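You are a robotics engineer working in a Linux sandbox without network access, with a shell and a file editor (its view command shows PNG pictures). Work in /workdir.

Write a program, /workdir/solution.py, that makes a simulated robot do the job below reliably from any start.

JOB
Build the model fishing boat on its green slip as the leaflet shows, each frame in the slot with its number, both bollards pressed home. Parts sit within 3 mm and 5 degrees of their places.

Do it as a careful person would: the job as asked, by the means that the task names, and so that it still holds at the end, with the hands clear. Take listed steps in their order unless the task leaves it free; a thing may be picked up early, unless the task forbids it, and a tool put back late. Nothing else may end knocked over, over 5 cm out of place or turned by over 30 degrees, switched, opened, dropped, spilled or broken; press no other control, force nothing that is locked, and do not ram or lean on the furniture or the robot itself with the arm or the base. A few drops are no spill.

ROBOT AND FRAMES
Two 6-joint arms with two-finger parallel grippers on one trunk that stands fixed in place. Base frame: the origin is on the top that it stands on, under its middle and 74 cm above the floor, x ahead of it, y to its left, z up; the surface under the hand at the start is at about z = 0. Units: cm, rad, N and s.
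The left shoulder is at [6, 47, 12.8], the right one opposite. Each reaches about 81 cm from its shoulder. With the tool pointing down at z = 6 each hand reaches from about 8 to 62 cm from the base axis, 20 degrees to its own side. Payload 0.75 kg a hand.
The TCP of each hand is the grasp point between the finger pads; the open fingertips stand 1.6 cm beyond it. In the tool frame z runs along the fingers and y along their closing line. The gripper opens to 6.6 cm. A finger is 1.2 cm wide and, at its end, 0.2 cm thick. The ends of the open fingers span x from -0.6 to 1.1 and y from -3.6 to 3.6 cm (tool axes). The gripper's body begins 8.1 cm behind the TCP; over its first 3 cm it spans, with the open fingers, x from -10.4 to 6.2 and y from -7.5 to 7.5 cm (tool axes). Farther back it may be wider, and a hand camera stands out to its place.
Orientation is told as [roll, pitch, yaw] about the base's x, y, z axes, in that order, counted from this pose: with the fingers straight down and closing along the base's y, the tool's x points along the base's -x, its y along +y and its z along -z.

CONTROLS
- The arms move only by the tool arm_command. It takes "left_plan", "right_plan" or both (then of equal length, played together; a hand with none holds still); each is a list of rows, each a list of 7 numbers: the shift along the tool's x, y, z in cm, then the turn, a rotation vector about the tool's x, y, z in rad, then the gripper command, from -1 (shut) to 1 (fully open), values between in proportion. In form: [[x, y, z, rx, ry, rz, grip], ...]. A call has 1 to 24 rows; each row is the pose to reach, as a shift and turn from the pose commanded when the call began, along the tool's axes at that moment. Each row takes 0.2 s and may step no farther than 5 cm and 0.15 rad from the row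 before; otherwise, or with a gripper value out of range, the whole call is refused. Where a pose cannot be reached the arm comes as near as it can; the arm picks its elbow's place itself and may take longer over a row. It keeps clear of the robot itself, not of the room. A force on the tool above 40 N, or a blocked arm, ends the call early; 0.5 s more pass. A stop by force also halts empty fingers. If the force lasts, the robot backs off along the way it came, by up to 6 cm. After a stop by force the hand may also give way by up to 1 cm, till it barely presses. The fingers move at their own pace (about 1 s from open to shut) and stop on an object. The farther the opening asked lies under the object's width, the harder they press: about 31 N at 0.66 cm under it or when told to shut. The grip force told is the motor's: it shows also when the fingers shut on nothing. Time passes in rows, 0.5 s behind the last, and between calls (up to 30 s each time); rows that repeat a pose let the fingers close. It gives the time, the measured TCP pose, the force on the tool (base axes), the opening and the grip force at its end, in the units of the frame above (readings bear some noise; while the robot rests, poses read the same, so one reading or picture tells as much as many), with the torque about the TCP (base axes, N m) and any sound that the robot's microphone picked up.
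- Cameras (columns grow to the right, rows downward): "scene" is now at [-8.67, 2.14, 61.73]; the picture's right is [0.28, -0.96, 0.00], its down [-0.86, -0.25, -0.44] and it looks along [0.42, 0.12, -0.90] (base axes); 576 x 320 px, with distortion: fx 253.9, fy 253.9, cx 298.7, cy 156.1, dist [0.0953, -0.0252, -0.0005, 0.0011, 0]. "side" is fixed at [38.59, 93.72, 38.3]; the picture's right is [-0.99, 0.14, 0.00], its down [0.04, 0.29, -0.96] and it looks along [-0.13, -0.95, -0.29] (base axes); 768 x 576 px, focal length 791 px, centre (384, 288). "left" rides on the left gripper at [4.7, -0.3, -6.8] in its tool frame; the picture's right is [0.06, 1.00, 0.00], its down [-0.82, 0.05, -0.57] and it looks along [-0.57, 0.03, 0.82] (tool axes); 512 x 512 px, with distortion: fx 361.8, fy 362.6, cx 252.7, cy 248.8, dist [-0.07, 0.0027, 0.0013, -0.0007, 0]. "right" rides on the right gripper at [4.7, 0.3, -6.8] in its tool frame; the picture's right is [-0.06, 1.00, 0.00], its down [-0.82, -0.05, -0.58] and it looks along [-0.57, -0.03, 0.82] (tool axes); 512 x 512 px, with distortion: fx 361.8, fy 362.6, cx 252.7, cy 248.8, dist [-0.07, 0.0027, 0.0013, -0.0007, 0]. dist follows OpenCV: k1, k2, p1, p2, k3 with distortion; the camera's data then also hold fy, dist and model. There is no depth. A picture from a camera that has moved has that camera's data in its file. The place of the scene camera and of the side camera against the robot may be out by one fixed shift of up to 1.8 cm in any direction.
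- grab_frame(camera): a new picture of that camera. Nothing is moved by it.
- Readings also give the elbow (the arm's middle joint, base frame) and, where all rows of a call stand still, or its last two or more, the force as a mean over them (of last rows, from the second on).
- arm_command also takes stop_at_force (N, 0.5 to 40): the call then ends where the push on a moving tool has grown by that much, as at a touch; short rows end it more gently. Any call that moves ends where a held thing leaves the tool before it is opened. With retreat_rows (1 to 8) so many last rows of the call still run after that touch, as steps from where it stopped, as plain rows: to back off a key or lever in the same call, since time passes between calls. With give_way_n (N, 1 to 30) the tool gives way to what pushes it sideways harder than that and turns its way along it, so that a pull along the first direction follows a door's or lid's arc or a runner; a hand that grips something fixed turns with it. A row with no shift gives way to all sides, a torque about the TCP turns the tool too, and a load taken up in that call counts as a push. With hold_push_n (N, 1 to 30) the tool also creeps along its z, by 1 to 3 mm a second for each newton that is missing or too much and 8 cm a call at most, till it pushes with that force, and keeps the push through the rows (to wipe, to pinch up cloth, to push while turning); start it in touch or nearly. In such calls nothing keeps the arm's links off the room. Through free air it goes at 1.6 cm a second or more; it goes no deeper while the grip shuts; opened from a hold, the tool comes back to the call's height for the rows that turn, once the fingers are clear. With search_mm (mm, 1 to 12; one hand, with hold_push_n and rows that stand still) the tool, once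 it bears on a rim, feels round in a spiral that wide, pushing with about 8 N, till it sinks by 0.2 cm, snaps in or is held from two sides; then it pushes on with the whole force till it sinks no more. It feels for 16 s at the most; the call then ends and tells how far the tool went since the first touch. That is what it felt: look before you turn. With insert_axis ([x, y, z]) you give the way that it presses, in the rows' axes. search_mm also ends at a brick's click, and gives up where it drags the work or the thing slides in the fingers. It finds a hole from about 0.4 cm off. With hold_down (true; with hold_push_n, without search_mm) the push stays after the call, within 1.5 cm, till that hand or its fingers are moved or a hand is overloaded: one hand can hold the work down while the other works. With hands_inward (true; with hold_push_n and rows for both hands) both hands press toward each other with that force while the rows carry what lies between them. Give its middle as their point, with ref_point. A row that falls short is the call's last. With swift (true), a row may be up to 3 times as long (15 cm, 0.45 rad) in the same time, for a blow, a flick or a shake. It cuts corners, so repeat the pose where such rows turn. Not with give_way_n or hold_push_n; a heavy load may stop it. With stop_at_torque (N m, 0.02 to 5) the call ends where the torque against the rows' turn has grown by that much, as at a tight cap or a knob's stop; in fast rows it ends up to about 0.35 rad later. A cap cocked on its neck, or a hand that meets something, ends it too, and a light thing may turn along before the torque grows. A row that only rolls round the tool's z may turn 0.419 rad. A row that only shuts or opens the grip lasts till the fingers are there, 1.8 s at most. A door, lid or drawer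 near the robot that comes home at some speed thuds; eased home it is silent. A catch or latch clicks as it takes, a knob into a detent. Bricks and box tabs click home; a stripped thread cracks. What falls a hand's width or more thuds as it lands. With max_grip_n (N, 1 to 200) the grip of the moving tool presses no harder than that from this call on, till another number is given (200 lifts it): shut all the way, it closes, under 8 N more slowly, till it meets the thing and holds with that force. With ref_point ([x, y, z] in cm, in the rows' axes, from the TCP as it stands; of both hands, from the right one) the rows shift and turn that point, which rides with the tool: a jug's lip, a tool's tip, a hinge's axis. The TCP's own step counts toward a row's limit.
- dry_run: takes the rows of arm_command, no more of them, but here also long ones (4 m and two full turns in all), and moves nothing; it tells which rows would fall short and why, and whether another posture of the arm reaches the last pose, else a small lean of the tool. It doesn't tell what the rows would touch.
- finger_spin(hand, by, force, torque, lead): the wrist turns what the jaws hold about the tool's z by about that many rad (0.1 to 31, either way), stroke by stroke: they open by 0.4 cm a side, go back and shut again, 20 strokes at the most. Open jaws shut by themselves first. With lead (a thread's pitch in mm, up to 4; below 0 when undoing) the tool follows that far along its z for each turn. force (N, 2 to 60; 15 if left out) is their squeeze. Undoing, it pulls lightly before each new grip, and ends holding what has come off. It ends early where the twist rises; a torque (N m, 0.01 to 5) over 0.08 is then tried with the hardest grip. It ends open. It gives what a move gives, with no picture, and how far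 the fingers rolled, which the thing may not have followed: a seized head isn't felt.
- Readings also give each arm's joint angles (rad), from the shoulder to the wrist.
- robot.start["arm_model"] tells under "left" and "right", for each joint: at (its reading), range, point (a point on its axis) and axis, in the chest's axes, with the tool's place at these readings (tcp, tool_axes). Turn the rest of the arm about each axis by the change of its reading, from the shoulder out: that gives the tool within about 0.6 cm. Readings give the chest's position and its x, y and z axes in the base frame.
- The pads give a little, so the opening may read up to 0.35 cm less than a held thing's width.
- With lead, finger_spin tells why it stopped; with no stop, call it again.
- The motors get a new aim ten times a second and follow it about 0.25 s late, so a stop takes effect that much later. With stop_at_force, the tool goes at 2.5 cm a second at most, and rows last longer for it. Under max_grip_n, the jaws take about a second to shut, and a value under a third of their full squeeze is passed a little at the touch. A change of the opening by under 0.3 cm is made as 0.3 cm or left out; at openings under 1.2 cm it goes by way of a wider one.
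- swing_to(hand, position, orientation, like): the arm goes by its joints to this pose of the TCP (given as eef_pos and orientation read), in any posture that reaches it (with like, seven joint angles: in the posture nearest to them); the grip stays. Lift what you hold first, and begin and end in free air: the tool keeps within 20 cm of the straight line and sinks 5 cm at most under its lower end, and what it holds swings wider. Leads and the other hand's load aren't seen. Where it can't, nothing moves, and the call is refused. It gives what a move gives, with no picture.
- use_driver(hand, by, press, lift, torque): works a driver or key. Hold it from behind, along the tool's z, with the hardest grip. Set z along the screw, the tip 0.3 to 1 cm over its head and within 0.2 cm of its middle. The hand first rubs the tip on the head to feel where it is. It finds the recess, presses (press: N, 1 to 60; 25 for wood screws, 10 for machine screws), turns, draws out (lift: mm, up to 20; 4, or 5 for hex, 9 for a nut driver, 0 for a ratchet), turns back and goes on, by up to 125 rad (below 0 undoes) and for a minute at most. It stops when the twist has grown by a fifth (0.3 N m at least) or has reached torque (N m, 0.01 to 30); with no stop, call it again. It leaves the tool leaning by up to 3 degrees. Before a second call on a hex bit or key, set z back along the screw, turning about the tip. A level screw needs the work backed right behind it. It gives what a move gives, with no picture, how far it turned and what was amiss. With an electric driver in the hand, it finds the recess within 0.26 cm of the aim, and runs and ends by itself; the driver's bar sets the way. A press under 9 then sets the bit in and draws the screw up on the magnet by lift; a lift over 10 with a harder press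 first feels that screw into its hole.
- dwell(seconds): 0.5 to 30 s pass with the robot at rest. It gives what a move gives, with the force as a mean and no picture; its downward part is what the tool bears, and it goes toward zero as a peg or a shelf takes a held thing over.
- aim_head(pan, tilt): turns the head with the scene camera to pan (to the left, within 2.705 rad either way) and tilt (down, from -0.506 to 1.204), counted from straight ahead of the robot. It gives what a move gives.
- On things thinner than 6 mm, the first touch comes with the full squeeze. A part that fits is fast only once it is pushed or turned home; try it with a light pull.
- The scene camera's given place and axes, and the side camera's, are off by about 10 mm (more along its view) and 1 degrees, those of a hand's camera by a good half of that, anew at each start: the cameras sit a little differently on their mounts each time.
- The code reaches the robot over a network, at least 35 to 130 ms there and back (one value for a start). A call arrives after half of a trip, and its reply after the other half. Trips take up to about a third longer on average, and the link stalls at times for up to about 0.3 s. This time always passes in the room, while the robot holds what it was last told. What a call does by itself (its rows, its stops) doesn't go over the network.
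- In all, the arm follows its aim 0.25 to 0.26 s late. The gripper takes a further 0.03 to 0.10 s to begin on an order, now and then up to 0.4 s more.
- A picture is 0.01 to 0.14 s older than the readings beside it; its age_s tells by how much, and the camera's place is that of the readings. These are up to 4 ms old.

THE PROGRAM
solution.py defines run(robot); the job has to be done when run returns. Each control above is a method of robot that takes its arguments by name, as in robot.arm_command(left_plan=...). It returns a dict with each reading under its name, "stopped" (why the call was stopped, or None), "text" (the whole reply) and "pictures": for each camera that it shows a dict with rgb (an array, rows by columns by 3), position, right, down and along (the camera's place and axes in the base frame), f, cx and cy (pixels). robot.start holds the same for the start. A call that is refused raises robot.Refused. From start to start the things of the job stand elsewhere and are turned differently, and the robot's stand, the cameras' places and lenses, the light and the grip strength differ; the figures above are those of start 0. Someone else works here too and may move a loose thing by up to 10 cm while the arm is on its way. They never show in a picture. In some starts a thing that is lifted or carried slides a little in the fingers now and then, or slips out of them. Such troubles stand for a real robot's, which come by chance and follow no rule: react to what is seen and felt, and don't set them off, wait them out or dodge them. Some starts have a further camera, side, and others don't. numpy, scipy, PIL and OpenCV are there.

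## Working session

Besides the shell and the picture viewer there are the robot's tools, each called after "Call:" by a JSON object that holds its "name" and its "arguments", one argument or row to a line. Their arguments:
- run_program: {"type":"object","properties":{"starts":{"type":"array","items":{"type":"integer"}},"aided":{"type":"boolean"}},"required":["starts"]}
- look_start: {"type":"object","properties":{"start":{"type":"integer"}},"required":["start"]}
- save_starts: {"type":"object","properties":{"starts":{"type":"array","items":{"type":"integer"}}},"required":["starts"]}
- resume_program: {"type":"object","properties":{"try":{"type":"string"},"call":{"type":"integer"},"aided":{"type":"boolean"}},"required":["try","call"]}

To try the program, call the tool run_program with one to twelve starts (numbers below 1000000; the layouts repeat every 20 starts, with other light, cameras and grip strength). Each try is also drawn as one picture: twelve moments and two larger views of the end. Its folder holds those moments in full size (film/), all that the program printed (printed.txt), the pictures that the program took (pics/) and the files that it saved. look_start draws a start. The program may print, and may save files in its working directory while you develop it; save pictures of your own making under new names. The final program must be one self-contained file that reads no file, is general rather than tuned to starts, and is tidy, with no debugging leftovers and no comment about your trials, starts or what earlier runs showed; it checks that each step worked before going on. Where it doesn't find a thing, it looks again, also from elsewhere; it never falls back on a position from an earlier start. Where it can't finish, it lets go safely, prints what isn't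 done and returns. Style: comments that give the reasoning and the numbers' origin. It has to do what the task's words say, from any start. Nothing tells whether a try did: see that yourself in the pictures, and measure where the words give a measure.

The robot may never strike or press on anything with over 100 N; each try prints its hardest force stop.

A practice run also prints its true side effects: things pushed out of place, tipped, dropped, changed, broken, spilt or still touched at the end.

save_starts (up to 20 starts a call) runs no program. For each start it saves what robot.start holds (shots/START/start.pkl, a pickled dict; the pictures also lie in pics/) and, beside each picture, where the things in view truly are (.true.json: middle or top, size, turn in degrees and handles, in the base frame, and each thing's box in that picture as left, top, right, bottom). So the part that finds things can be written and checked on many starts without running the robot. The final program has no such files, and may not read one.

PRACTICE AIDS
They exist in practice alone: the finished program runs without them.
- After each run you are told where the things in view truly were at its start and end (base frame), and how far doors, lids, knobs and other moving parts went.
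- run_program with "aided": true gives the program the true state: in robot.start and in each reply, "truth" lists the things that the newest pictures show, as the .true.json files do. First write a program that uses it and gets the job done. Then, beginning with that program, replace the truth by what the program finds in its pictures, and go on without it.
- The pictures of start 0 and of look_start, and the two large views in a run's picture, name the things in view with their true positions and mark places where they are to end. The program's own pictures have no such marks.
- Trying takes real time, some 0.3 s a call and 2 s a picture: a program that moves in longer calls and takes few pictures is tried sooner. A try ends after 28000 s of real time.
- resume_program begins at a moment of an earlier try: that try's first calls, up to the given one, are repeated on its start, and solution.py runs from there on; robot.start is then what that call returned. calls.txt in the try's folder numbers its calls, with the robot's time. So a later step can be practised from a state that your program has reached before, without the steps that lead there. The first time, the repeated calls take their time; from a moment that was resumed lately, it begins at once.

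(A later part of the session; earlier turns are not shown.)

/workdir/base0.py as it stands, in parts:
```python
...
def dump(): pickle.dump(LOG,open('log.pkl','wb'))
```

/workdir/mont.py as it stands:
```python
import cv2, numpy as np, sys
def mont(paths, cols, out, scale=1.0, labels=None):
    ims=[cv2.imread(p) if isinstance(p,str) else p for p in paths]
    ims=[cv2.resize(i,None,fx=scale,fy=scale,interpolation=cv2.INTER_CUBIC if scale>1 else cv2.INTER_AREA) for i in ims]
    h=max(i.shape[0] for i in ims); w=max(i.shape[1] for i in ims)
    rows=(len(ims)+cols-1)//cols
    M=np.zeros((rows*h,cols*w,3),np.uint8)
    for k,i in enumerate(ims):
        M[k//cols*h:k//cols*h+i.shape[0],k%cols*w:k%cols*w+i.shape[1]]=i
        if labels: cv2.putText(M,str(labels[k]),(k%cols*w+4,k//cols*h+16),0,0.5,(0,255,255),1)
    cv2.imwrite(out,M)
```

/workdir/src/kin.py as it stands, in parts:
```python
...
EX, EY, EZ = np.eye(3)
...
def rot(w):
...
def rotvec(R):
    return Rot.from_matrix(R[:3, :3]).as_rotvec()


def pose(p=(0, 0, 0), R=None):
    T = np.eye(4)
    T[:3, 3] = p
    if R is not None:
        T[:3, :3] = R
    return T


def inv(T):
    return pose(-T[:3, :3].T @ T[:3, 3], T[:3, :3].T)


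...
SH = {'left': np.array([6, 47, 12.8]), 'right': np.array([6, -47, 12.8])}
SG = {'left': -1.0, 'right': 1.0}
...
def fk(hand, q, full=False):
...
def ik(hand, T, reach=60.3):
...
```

View /workdir/v/b.png

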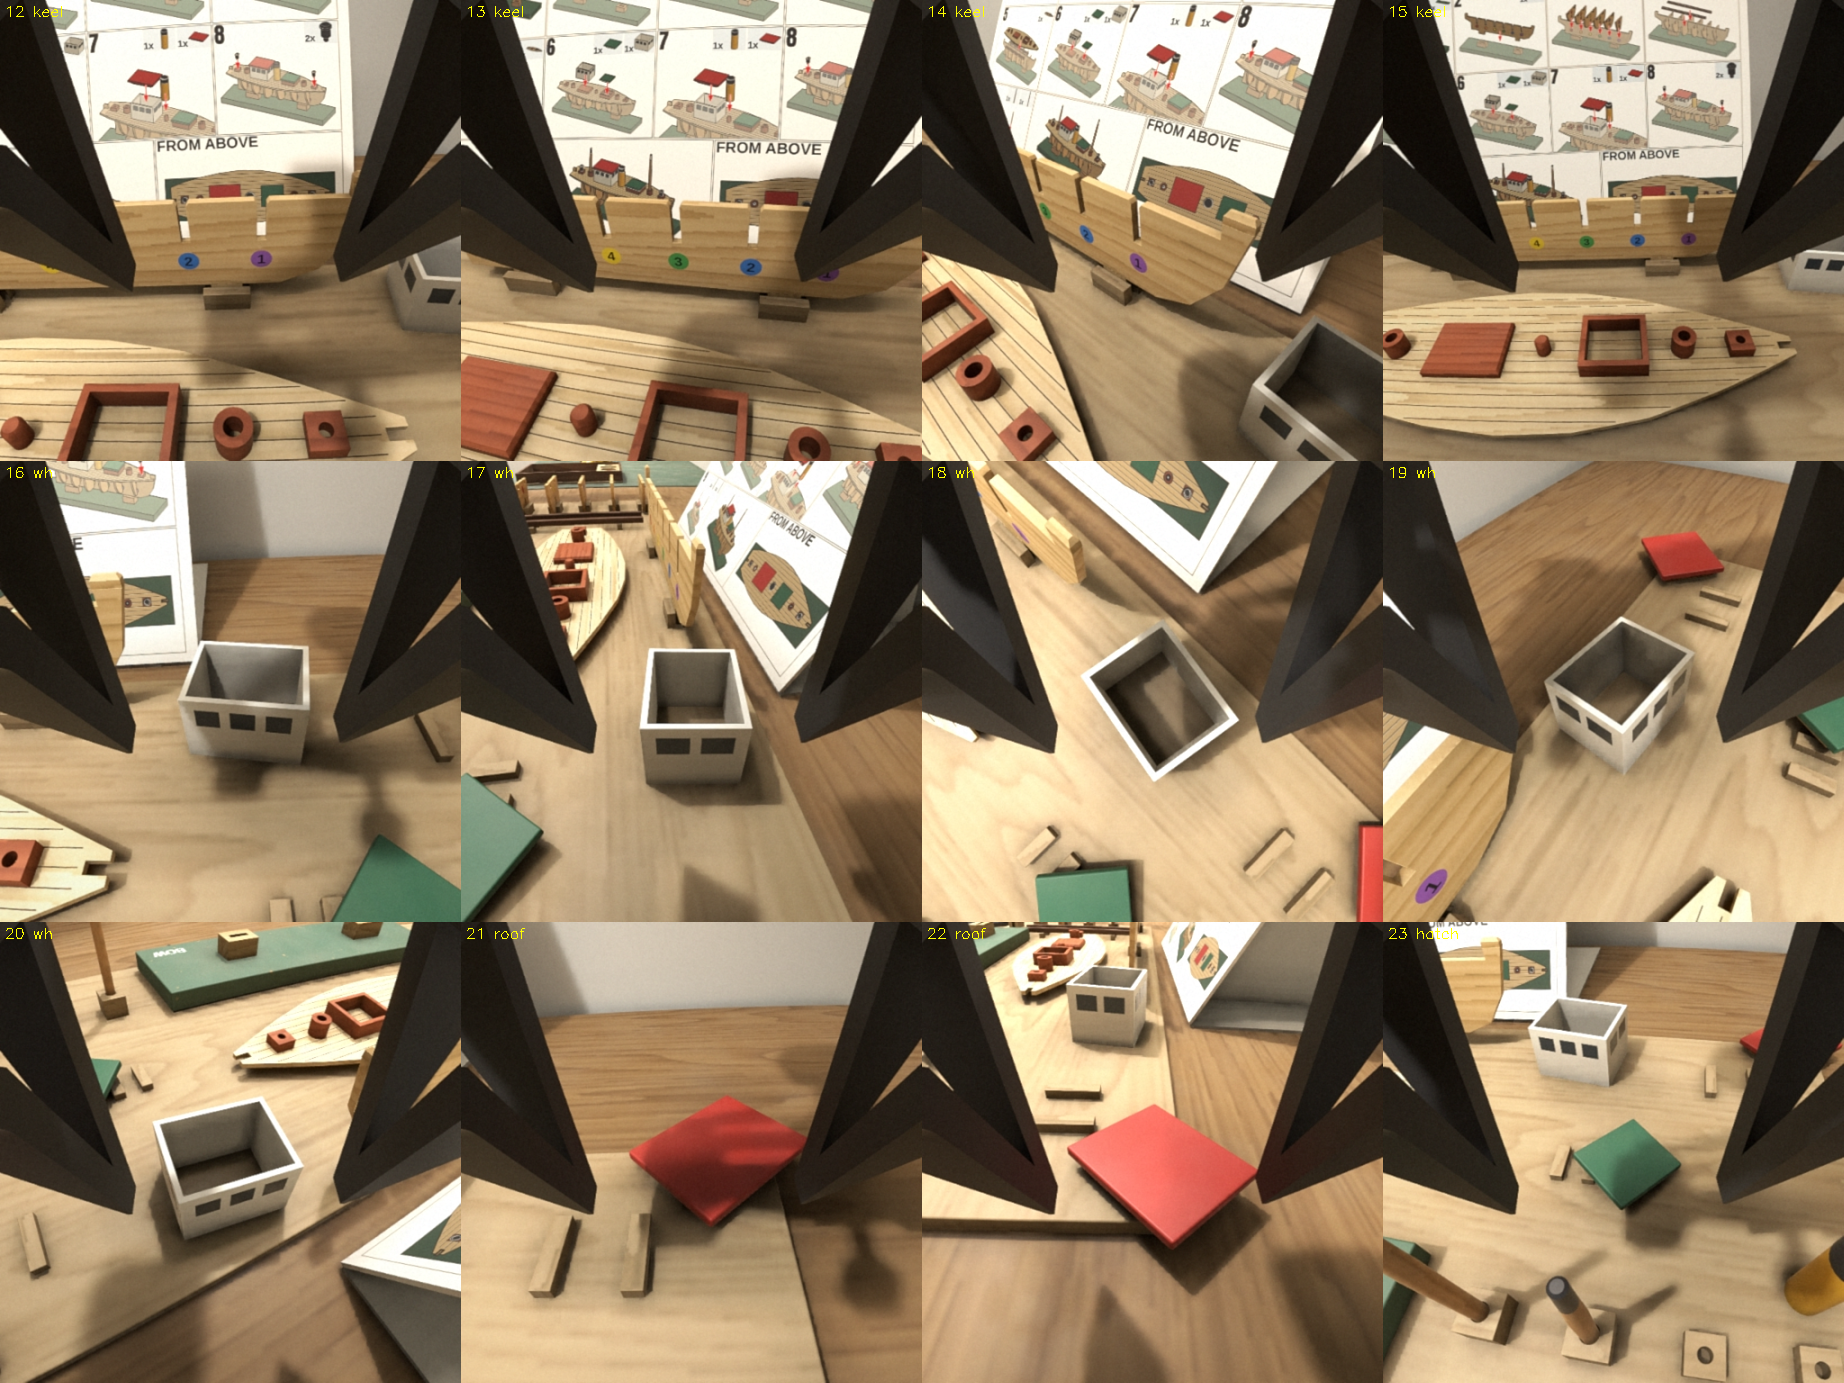

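View /workdir/v/c.png

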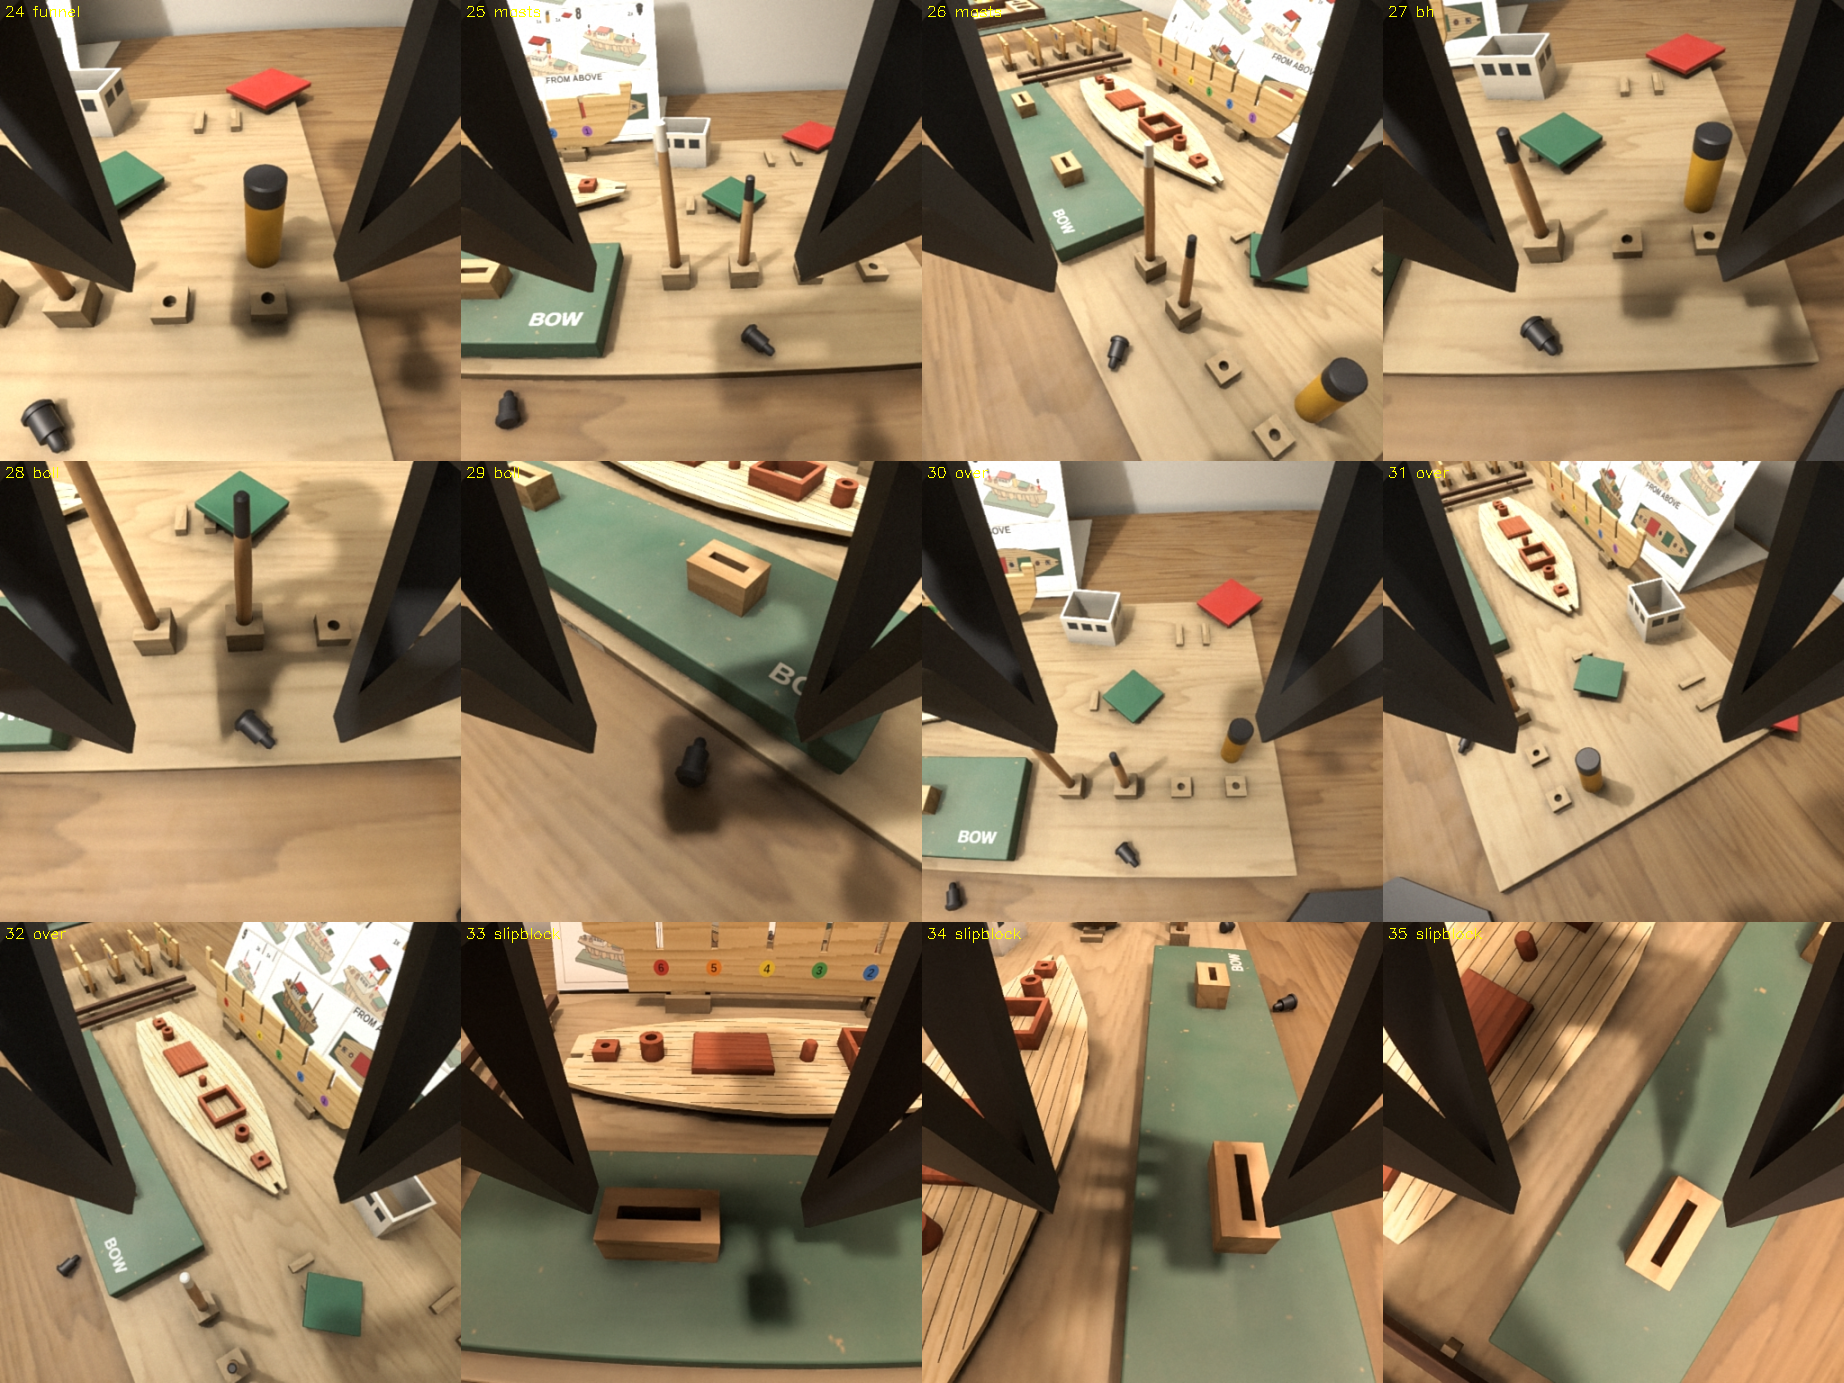

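View /workdir/v/a.png

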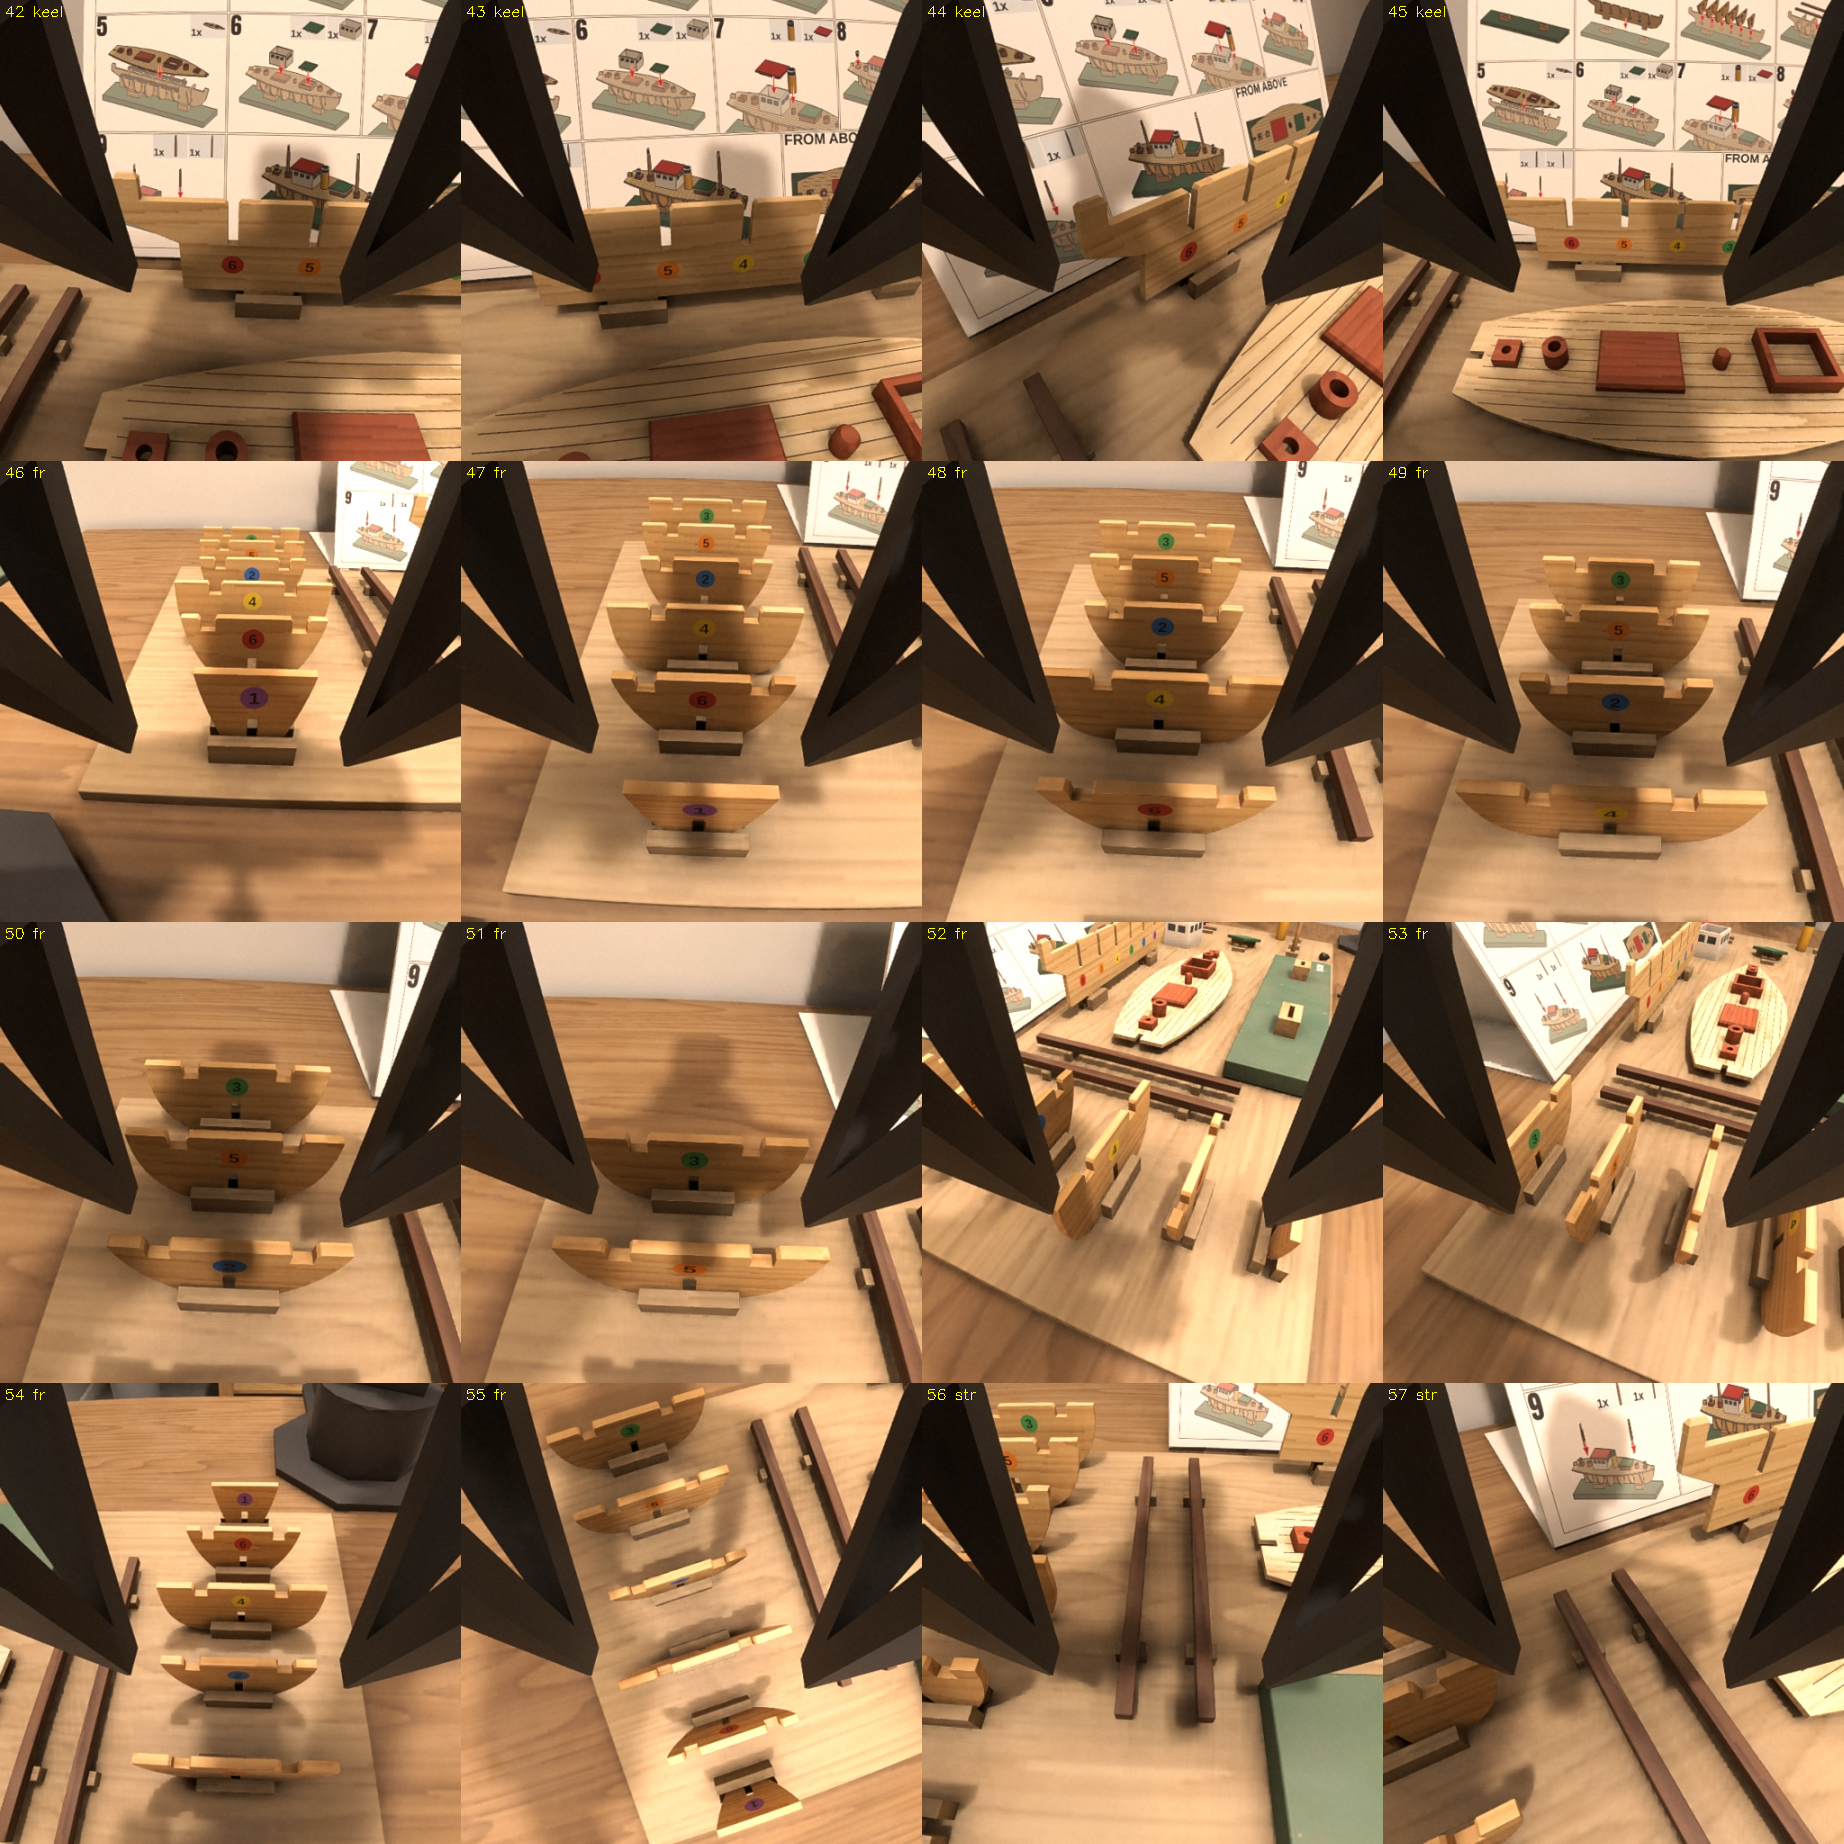

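```bash
cd /workdir; python3 -c "
from mont import *
import pickle
log=pickle.load(open('runs/003_start5/log.pkl','rb'))
print(len(log))
im=lambda i:np.ascontiguousarray(log[i]['pic']['rgb'][::-1,::-1,::-1])
mont([im(62)[0:330,60:450],im(63)[0:330,60:450],im(15)[0:330,60:450],im(12)[0:330,60:450]],2,'v/a.png',2.3)
"
```

```text
64
```

View /workdir/v/a.png

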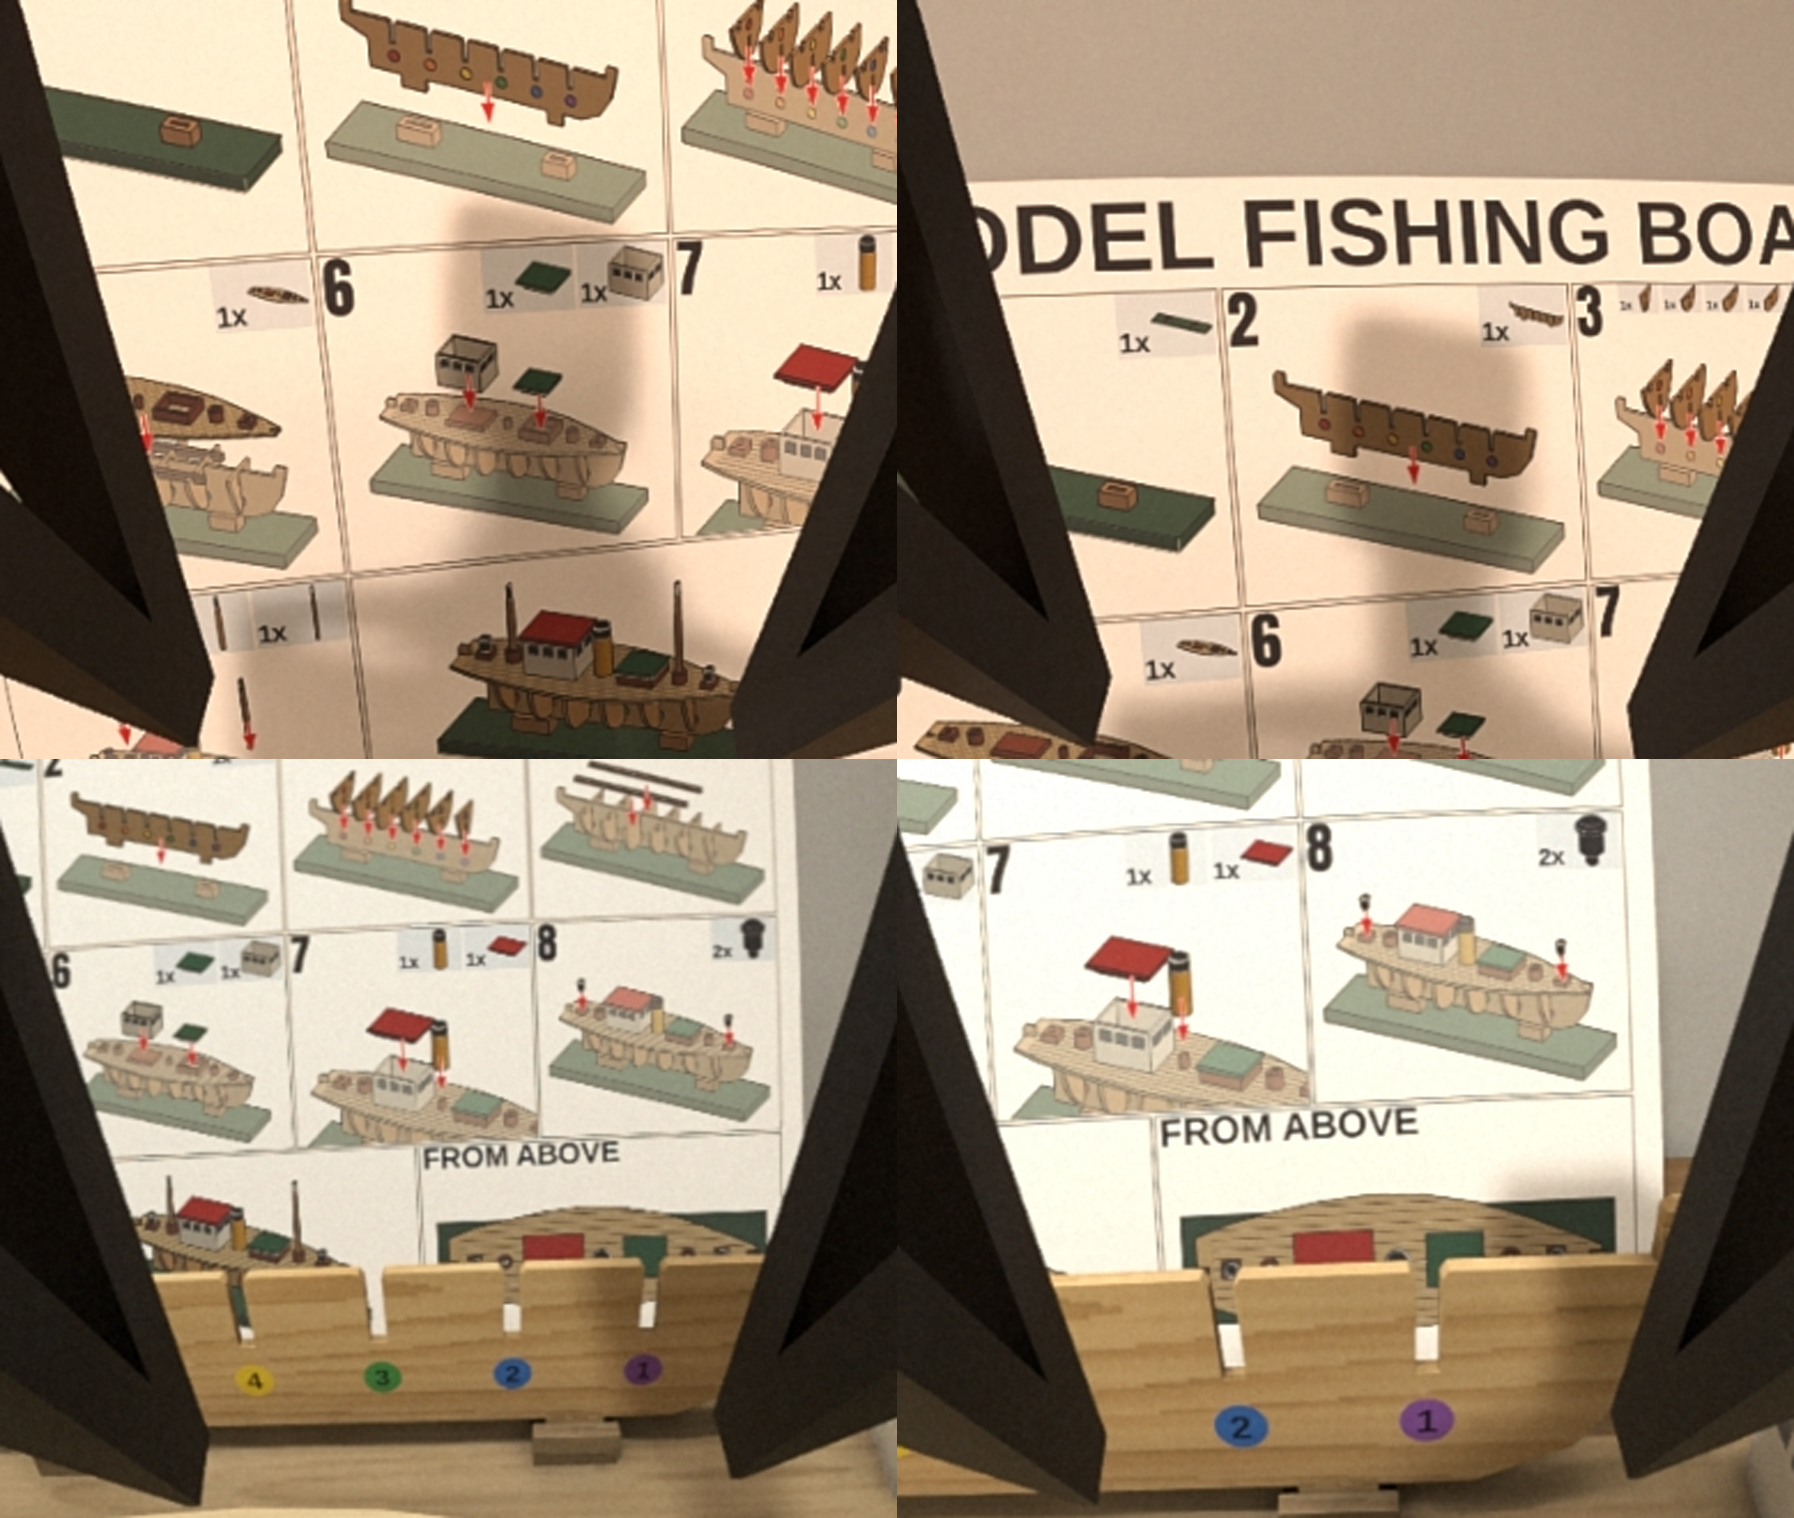

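```bash
cd /workdir; cat > sfm.py <<'EOF'
import sys,pickle,cv2,numpy as np,time
sys.path.insert(0,'src')
from kin import *
from scipy.optimize import least_squares
from scipy.sparse import lil_matrix, coo_matrix
from scipy.sparse.linalg import spsolve
np.set_printoptions(precision=3,suppress=True,linewidth=160)
log=pickle.load(open(sys.argv[1],'rb'))
def cam(p): return pose(p['position'],Rot.from_matrix(np.column_stack([p['right'],p['down'],p['along']])).as_matrix())
p=log[0]['pic']; K=np.array([[p['f'],0,p['cx']],[0,p['fy'],p['cy']],[0,0,1]]); D=p['dist']
masks={}
for h in ('left','right'):
    m=np.median([l['pic']['rgb'].max(2) for l in log if l['hand']==h],axis=0)<70
    masks[h]=(~cv2.dilate(cv2.morphologyEx(m.astype(np.uint8),cv2.MORPH_CLOSE,np.ones((25,25))),np.ones((15,15))).astype(bool)).astype(np.uint8)
sift=cv2.SIFT_create(3000,contrastThreshold=0.012,edgeThreshold=8)
F=[]
for l in log:
    g=cv2.cvtColor(l['pic']['rgb'],cv2.COLOR_RGB2GRAY)
    k,d=sift.detectAndCompute(g,masks[l['hand']]); d=np.sqrt(d/d.sum(1,keepdims=True))
    uv=np.array([x.pt for x in k])-0.25
    F.append((cv2.undistortPoints(uv[:,None],K,D)[:,0],d.astype(np.float32),np.array([x.size for x in k])))
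C=[cam(l['pic']) for l in log]
def tri(Ca,a,Cb,b):
    da=np.c_[a,np.ones(len(a))]@Ca[:3,:3].T; db=np.c_[b,np.ones(len(b))]@Cb[:3,:3].T
    da/=np.linalg.norm(da,axis=1)[:,None]; db/=np.linalg.norm(db,axis=1)[:,None]
    w=Cb[:3,3]-Ca[:3,3]; c=(da*db).sum(1); s=((da@w)-c*(db@w))/(1-c*c+1e-9); t=(c*(da@w)-(db@w))/(1-c*c+1e-9)
    A=Ca[:3,3]+da*s[:,None]; B=Cb[:3,3]+db*t[:,None]
    return (A+B)/2,np.linalg.norm(A-B,axis=1)/(np.abs(s)+np.abs(t))*2,np.minimum(s,t)
pairs=[]
for i in range(len(log)):
    for j in range(i):
        S=F[i][1]@F[j][1].T; a=S.argmax(1); s1=S[np.arange(len(a)),a]; mut=S.argmax(0)[a]==np.arange(len(a)); S[np.arange(len(a)),a]=0; s2=S.max(1)
        ok=mut&(np.sqrt(2-2*s1.clip(max=1))<0.85*np.sqrt(2-2*s2))
        ii=np.where(ok)[0]; jj=a[ok]
        if len(ii)<12: continue
        P,e,d=tri(C[i],F[i][0][ii],C[j],F[j][0][jj]); ok=(e<0.15)&(d>5)&(P[:,2]>-4)&(P[:,2]<35)&(d<70); ii=ii[ok]; jj=jj[ok]
        if len(ii)<12: continue
        E,m=cv2.findEssentialMat(F[i][0][ii],F[j][0][jj],np.eye(3),cv2.USAC_MAGSAC,0.999,1.0/362)
        if m is None or m.sum()<14: continue
        m=m[:,0]>0; pairs.append((i,j,ii[m],jj[m]))
print(len(pairs),sum(len(p[2]) for p in pairs))
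pickle.dump((F,C,pairs),open('v/match.pkl','wb'))
EOF
time python3 sfm.py runs/003_start5/log.pkl
cat > sfm2.py <<'EOF'
import sys,pickle,cv2,numpy as np,time
sys.path.insert(0,'src')
from kin import *
np.set_printoptions(precision=3,suppress=True,linewidth=160)
F,C0,pairs=pickle.load(open('v/match.pkl','rb'))
C=[c.copy() for c in C0]; n=len(C)
# pairwise epipolar adjustment with weak pose priors, robust
I=np.concatenate([np.full(len(p[2]),p[0]) for p in pairs]); J=np.concatenate([np.full(len(p[2]),p[1]) for p in pairs])
A=np.concatenate([F[p[0]][0][p[2]] for p in pairs]); B=np.concatenate([F[p[1]][0][p[3]] for p in pairs])
A=np.c_[A,np.ones(len(A))]; B=np.c_[B,np.ones(len(B))]
from scipy.sparse import coo_matrix
for it,sc in enumerate([30,20,10,10,5,5,3,3,2,2,1,1,1,.7,.7,.7,.7,.7,.7,.7]):
    Cs=np.array(C); a=np.einsum('nij,nj->ni',Cs[I,:3,:3],A); b=np.einsum('nij,nj->ni',Cs[J,:3,:3],B); t=Cs[J,:3,3]-Cs[I,:3,3]
    na=np.cross(b,t); nb=np.cross(t,a); den=np.sqrt((na**2).sum(1)+(nb**2).sum(1))/362
    r=(a*na).sum(1)/den
    jt=np.cross(a,b)/den[:,None]-r[:,None]*t/(t*t).sum(1)[:,None]
    Jm=np.c_[-jt,np.cross(a,na)/den[:,None],jt,np.cross(b,nb)/den[:,None]]
    w=1/(1+(r/sc)**2)**2/0.5**2*min(1,1/sc**2)
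    cols=np.c_[I[:,None]*6+np.arange(6),J[:,None]*6+np.arange(6)]
    M=coo_matrix((Jm.ravel(),(np.repeat(np.arange(len(r)),12),cols.ravel())),shape=(len(r),6*n)).tocsr()
    H=(M.T@M.multiply(w[:,None])).toarray(); g=M.T@(w*r)
    pw=np.tile([1/0.7**2]*3+[1/0.05**2]*3,n); e=np.concatenate([np.r_[c[:3,3]-c0[:3,3],rotvec(c[:3,:3]@c0[:3,:3].T)] for c,c0 in zip(C,C0)])
    d=np.linalg.solve(H+np.diag(pw),-(g+pw*e)).reshape(n,6)
    C=[pose(c[:3,3]+x[:3],rot(x[3:])@c[:3,:3]) for c,x in zip(C,d)]
    print(sc,np.median(np.abs(r)),(np.abs(r)<1).mean())
for k in range(n):
    print(k,((np.abs(r)<1)&((I==k)|(J==k))).sum(),C[k][:3,3]-C0[k][:3,3],np.degrees(rotvec(C0[k][:3,:3].T@C[k][:3,:3])))
pickle.dump(C,open('v/C.pkl','wb'))
EOF
python3 sfm2.py
```

```text
389 15929
30 4.239015974166835 0.14125180488417352
20 0.39778610281490123 0.8321300772176533
10 0.28097774271532566 0.9004331722016448
10 0.2317210747357002 0.9223428966036789
5 0.22876365441837285 0.9224056751836274
5 0.20526461313645689 0.9310063406365748
3 0.2017277943619415 0.9328269194550819
3 0.1902765088292471 0.9350869483332287
2 0.18744656125987322 0.9357775127126624
2 0.18346712296988135 0.935965848452508
1 0.18223153779137066 0.9367819699918388
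1 0.17869295732316295 0.9367191914118903
1 0.17815344585055615 0.9370330843116329
0.7 0.17696509383059497 0.9373469772113755
0.7 0.1740844214384176 0.9364680770920962
0.7 0.17319493758342275 0.935965848452508
0.7 0.17261819796432817 0.935965848452508
0.7 0.17222908096845269 0.9358402912926109
0.7 0.17216733514500707 0.9356519555527654
0.7 0.17196823334627986 0.9355891769728168
0 372 [-0.614  0.156  0.026] [0.28  1.256 0.845]
1 179 [-0.198 -0.53  -0.02 ] [-1.605 -1.353 -1.053]
2 101 [-0.124 -0.17  -0.035] [-1.754  0.722 -0.505]
3 678 [-0.464 -0.187 -0.075] [-1.315  0.941  0.099]
4 349 [-0.126 -0.499 -0.131] [-1.938 -0.645 -0.969]
5 442 [-0.542  0.232  0.025] [0.251 1.299 0.72 ]
6 440 [-0.455  0.224  0.199] [-0.173  1.48   0.79 ]
7 375 [-0.168 -0.4    0.049] [-1.801 -1.646 -1.119]
8 123 [-0.16  -0.011  0.05 ] [-1.751  0.454 -0.647]
9 480 [-0.464  0.037  0.18 ] [-0.868  1.359  0.354]
10 349 [-0.232 -0.522 -0.017] [-1.906 -1.388 -1.178]
11 775 [-0.403 -0.204  0.03 ] [-1.932 -0.111  0.232]
12 1206 [-0.815  0.273 -0.04 ] [-0.013  1.423  0.926]
13 1988 [-0.862  0.112 -0.066] [-0.351  1.323  0.86 ]
14 1434 [-0.537 -0.159  0.027] [-2.019 -0.068  0.157]
15 1701 [-0.911  0.218 -0.105] [0.443 1.482 0.757]
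16 172 [-0.169 -0.154  1.916] [3.014 1.679 0.174]
17 146 [ 0.281 -0.676  0.009] [-1.982 -1.739 -1.658]
18 58 [0.062 0.352 0.116] [-1.426 -0.107 -0.991]
19 0 [0. 0. 0.] [0. 0. 0.]
20 25 [-0.215 -0.367  0.611] [ 2.48  -3.833 -2.753]
21 29 [ 0.282  0.077 -0.265] [-2.309  1.171  0.593]
22 0 [0. 0. 0.] [0. 0. 0.]
23 204 [-0.247  0.307  0.178] [-1.232  0.874  0.815]
24 182 [-0.147  0.463 -0.035] [-1.332  1.015  0.898]
25 564 [-0.769  0.295 -0.221] [0.773 1.179 0.666]
26 786 [-0.174 -0.189 -0.249] [-2.217 -0.322 -0.588]
27 268 [-0.167  0.399 -0.047] [-0.83   1.322  0.904]
28 115 [0.062 0.335 0.127] [-0.826  1.303  0.811]
29 0 [0. 0. 0.] [0. 0. 0.]
30 542 [-0.261  0.465 -0.005] [-0.885  1.582  0.315]
31 598 [ 0.074 -0.096 -0.152] [-2.3   -1.198 -1.608]
32 1244 [-0.298 -0.16  -0.19 ] [-2.177  0.057 -0.775]
33 274 [ 0.701 -0.031 -0.077] [ 0.801  2.169 -1.646]
34 85 [0.653 0.52  0.25 ] [ 0.536  0.586 -2.953]
35 0 [0. 0. 0.] [0. 0. 0.]
36 344 [ 0.662 -0.     0.048] [ 1.218  0.758 -2.293]
37 564 [ 0.457 -0.012  0.113] [ 1.119  1.637 -1.978]
38 209 [ 0.572  0.293 -0.001] [-0.188  0.224 -2.862]
39 22 [1.379 0.098 0.394] [ 0.176 -2.749 -1.846]
40 371 [0.674 0.099 0.2  ] [ 1.142  1.047 -1.989]
41 405 [ 0.279  0.177 -0.055] [ 0.741  1.193 -2.704]
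42 1177 [ 0.191  0.105 -0.12 ] [ 1.021  2.309 -1.777]
43 1581 [ 0.274  0.239 -0.093] [ 1.08   2.132 -1.855]
44 973 [ 0.113  0.288 -0.042] [ 0.735  0.997 -2.689]
45 1601 [ 0.323  0.049 -0.283] [ 0.813  2.461 -1.522]
46 145 [ 0.089 -0.303 -0.199] [ 0.86   2.517 -1.54 ]
47 254 [ 0.044 -0.297 -0.246] [ 1.134  1.402 -2.256]
48 235 [ 0.036 -0.314 -0.189] [ 1.14   1.22  -2.371]
49 157 [-0.042 -0.264 -0.188] [ 1.028  0.992 -2.566]
50 127 [-0.067 -0.224 -0.08 ] [ 1.136  0.891 -2.707]
51 40 [-0.021 -0.277 -0.003] [ 1.168  1.212 -2.02 ]
52 132 [ 0.058 -0.387 -0.315] [-0.667  0.333 -2.991]
53 171 [-0.097 -0.094 -0.123] [-0.851  0.342 -3.107]
54 17 [-0.007  0.236 -0.068] [-1.954  2.479 -1.264]
55 68 [ 1.308  0.41  -0.039] [ 1.658 -2.699 -1.707]
56 160 [ 0.28  -0.192 -0.018] [ 1.111  1.499 -2.127]
57 378 [ 0.149 -0.004  0.101] [ 0.87   0.546 -2.786]
58 152 [ 0.231  0.013 -0.244] [-0.73   0.345 -2.858]
59 412 [ 0.142 -0.106 -0.102] [ 1.345  0.595 -1.77 ]
60 762 [ 0.023 -0.234 -0.278] [-0.119 -0.218 -2.704]
61 915 [ 0.297  0.055 -0.131] [ 0.561  0.085 -2.461]
62 1015 [0.126 0.222 0.05 ] [ 1.433  1.383 -1.987]
63 1135 [-0.069  0.316 -0.145] [ 1.437  1.406 -1.87 ]
real	0m21.139s
user	0m39.080s
sys	0m0.472s
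```

```bash
cd /workdir; cat > kfit.py <<'EOF'
import sys,pickle,cv2,numpy as np,time
sys.path.insert(0,'src')
from kin import *
from scipy.optimize import least_squares
np.set_printoptions(precision=3,suppress=True,linewidth=160)
log=pickle.load(open('runs/003_start5/log.pkl','rb')); C=pickle.load(open('v/C.pkl','rb')); F,C0,pairs=pickle.load(open('v/match.pkl','rb'))
cnt=np.zeros(len(C))
for p in pairs: cnt[p[0]]+=len(p[2]); cnt[p[1]]+=len(p[2])
good=[k for k in range(len(C)) if cnt[k]>110 and k not in (16,)]
X={l['hand']:inv(l['T'])@c for l,c in zip(log,C0)}
def pred(x,k):
    l=log[k]; h=l['hand']; o=7+(0 if h=='left' else 16); q=ik(h,l['T'],60.6)
    if q is None: q=l['q']
    T,e,w=fk(h,q,True); s=SH[h]; az=rot(EZ*SG[h]*q[0])[:,0]
    t1=((e-s)@az*1.0+(w-s)@az*1.5+(T[:3,3]*.4+w*.6-s)@az*0.8)/100; t2=((w-e)@az*.8+(T[:3,3]*.4+w*.6-e)@az*0.8)/50; t4=(T[:3,3]-w)@az/20
    dq=x[o:o+6].copy(); dq[1]+=x[o+12]*t1; dq[2]+=x[o+13]*t2; dq[4]+=x[o+14]*t4
    return fk(h,q+dq)@X[h]@pose(x[o+6:o+9],rot(x[o+9:o+12]))
def world(x,c): 
    c=c.copy(); c[:3,3]=(c[:3,3]-[35,0,0])*(1+x[6])+[35,0,0]; return pose(x[:3],rot(x[3:6]))@c
def res(x):
    r=[]
    for k in good:
        D=inv(pred(x,k))@world(x,C[k]); r+=list(D[:3,3]/0.1)+list(rotvec(D)/0.005)
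    return np.r_[r,x[7:]/np.tile([.03]*6+[.4]*3+[.03]*3+[.05]*4,2)]
s=least_squares(res,np.zeros(39),loss='soft_l1'); x=s.x
print(x[:7]); print(x[7:23]); print(x[23:])
for k in good:
    D=inv(pred(x,k))@world(x,C[k]); print(k,D[:3,3],np.degrees(rotvec(D)))
C2=[world(x,C[k]) if k in good else pred(x,k) for k in range(len(C))]
pickle.dump(C2,open('v/C2.pkl','wb'))
EOF
python3 kfit.py
```

```text
[-0.452  0.656  0.955  0.004  0.008  0.001  0.006]
[-0.02  -0.006  0.006  0.022  0.025  0.007  0.127  0.286 -0.715 -0.004  0.005 -0.01   0.002 -0.001  0.004 -0.   ]
[ 0.005 -0.005 -0.005  0.025 -0.037 -0.     0.228  0.069 -0.987  0.007 -0.008 -0.013 -0.     0.01  -0.002  0.   ]
0 [-0.066 -0.037  0.011] [-0.117 -0.038 -0.037]
1 [ 0.084  0.056 -0.043] [ 0.329 -0.391 -0.342]
2 [-0.069 -0.062  0.028] [0.03  0.139 0.097]
3 [-0.053  0.027 -0.011] [ 0.024  0.091 -0.046]
4 [-0.033 -0.028 -0.041] [ 0.068  0.086 -0.053]
5 [ 0.03  -0.019  0.008] [-0.164 -0.088 -0.083]
6 [-0.056  0.058 -0.01 ] [0.106 0.071 0.072]
7 [0.124 0.02  0.037] [ 0.095 -0.312 -0.006]
8 [ 0.054 -0.051  0.054] [ 0.154 -0.094  0.261]
9 [-0.027 -0.002 -0.029] [ 0.127  0.011 -0.009]
10 [ 0.112 -0.06   0.003] [ 0.054 -0.332 -0.119]
11 [ 0.003  0.03  -0.004] [0.094 0.067 0.109]
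12 [-0.034 -0.    -0.047] [ 0.061 -0.012  0.005]
13 [-0.037 -0.006 -0.061] [ 0.02   0.029 -0.014]
14 [ 0.011  0.006 -0.041] [0.018 0.032 0.089]
15 [-0.019  0.018 -0.068] [0.068 0.018 0.06 ]
17 [-0.227 -0.237 -0.002] [-0.379  0.454 -0.112]
23 [ 0.025  0.089 -0.065] [0.205 0.013 0.091]
24 [0.087 0.017 0.026] [-0.047  0.044  0.077]
25 [ 0.069 -0.045  0.013] [-0.121 -0.036 -0.07 ]
26 [-0.015  0.011  0.051] [-0.09  -0.001 -0.037]
27 [ 0.02  -0.012  0.086] [-0.175  0.038 -0.023]
28 [-0.029  0.054  0.008] [-0.002  0.064 -0.009]
30 [ 0.077  0.053 -0.017] [-0.064 -0.021 -0.009]
31 [-0.024  0.034  0.039] [-0.2   -0.027  0.032]
32 [-0.014 -0.031  0.048] [-0.157  0.04   0.002]
33 [0.012 0.023 0.073] [ 0.001 -0.041  0.133]
36 [ 0.019  0.046 -0.04 ] [0.113 0.043 0.003]
37 [-0.08  -0.031 -0.011] [-0.11   0.161  0.054]
38 [ 0.023 -0.027 -0.061] [-0.011  0.019 -0.01 ]
40 [-0.031 -0.075  0.011] [-0.155  0.18   0.036]
41 [-0.043 -0.036  0.025] [-0.136  0.062  0.016]
42 [-0.049 -0.008 -0.034] [-0.023  0.08  -0.033]
43 [-0.037  0.006 -0.022] [-0.042  0.094 -0.088]
44 [-0.006 -0.007 -0.004] [-0.113 -0.015 -0.017]
45 [-0.095 -0.105  0.045] [-0.185  0.166  0.019]
46 [-0.005  0.206 -0.125] [ 0.259 -0.01   0.124]
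47 [0.097 0.039 0.023] [ 0.071 -0.244  0.024]
48 [0.036 0.002 0.069] [-0.012 -0.162  0.068]
49 [ 0.049 -0.012  0.079] [-0.011 -0.268  0.009]
50 [ 0.036 -0.01   0.024] [-0.012 -0.256 -0.118]
52 [0.006 0.051 0.013] [ 0.002  0.048 -0.125]
53 [-0.034 -0.011 -0.105] [ 0.055  0.064 -0.18 ]
56 [ 0.027  0.005 -0.045] [ 0.069 -0.135  0.135]
57 [ 0.003  0.025 -0.031] [ 0.017 -0.042  0.001]
58 [-0.005 -0.124  0.084] [-0.275  0.17   0.026]
59 [0.154 0.076 0.038] [ 0.115 -0.233  0.025]
60 [ 0.005 -0.003  0.013] [ 0.024 -0.046 -0.02 ]
61 [-0.006 -0.049  0.029] [ 0.022  0.024 -0.068]
62 [-0.02   0.053 -0.078] [ 0.115  0.131 -0.011]
63 [ 0.003  0.032 -0.037] [ 0.189  0.054 -0.032]
```

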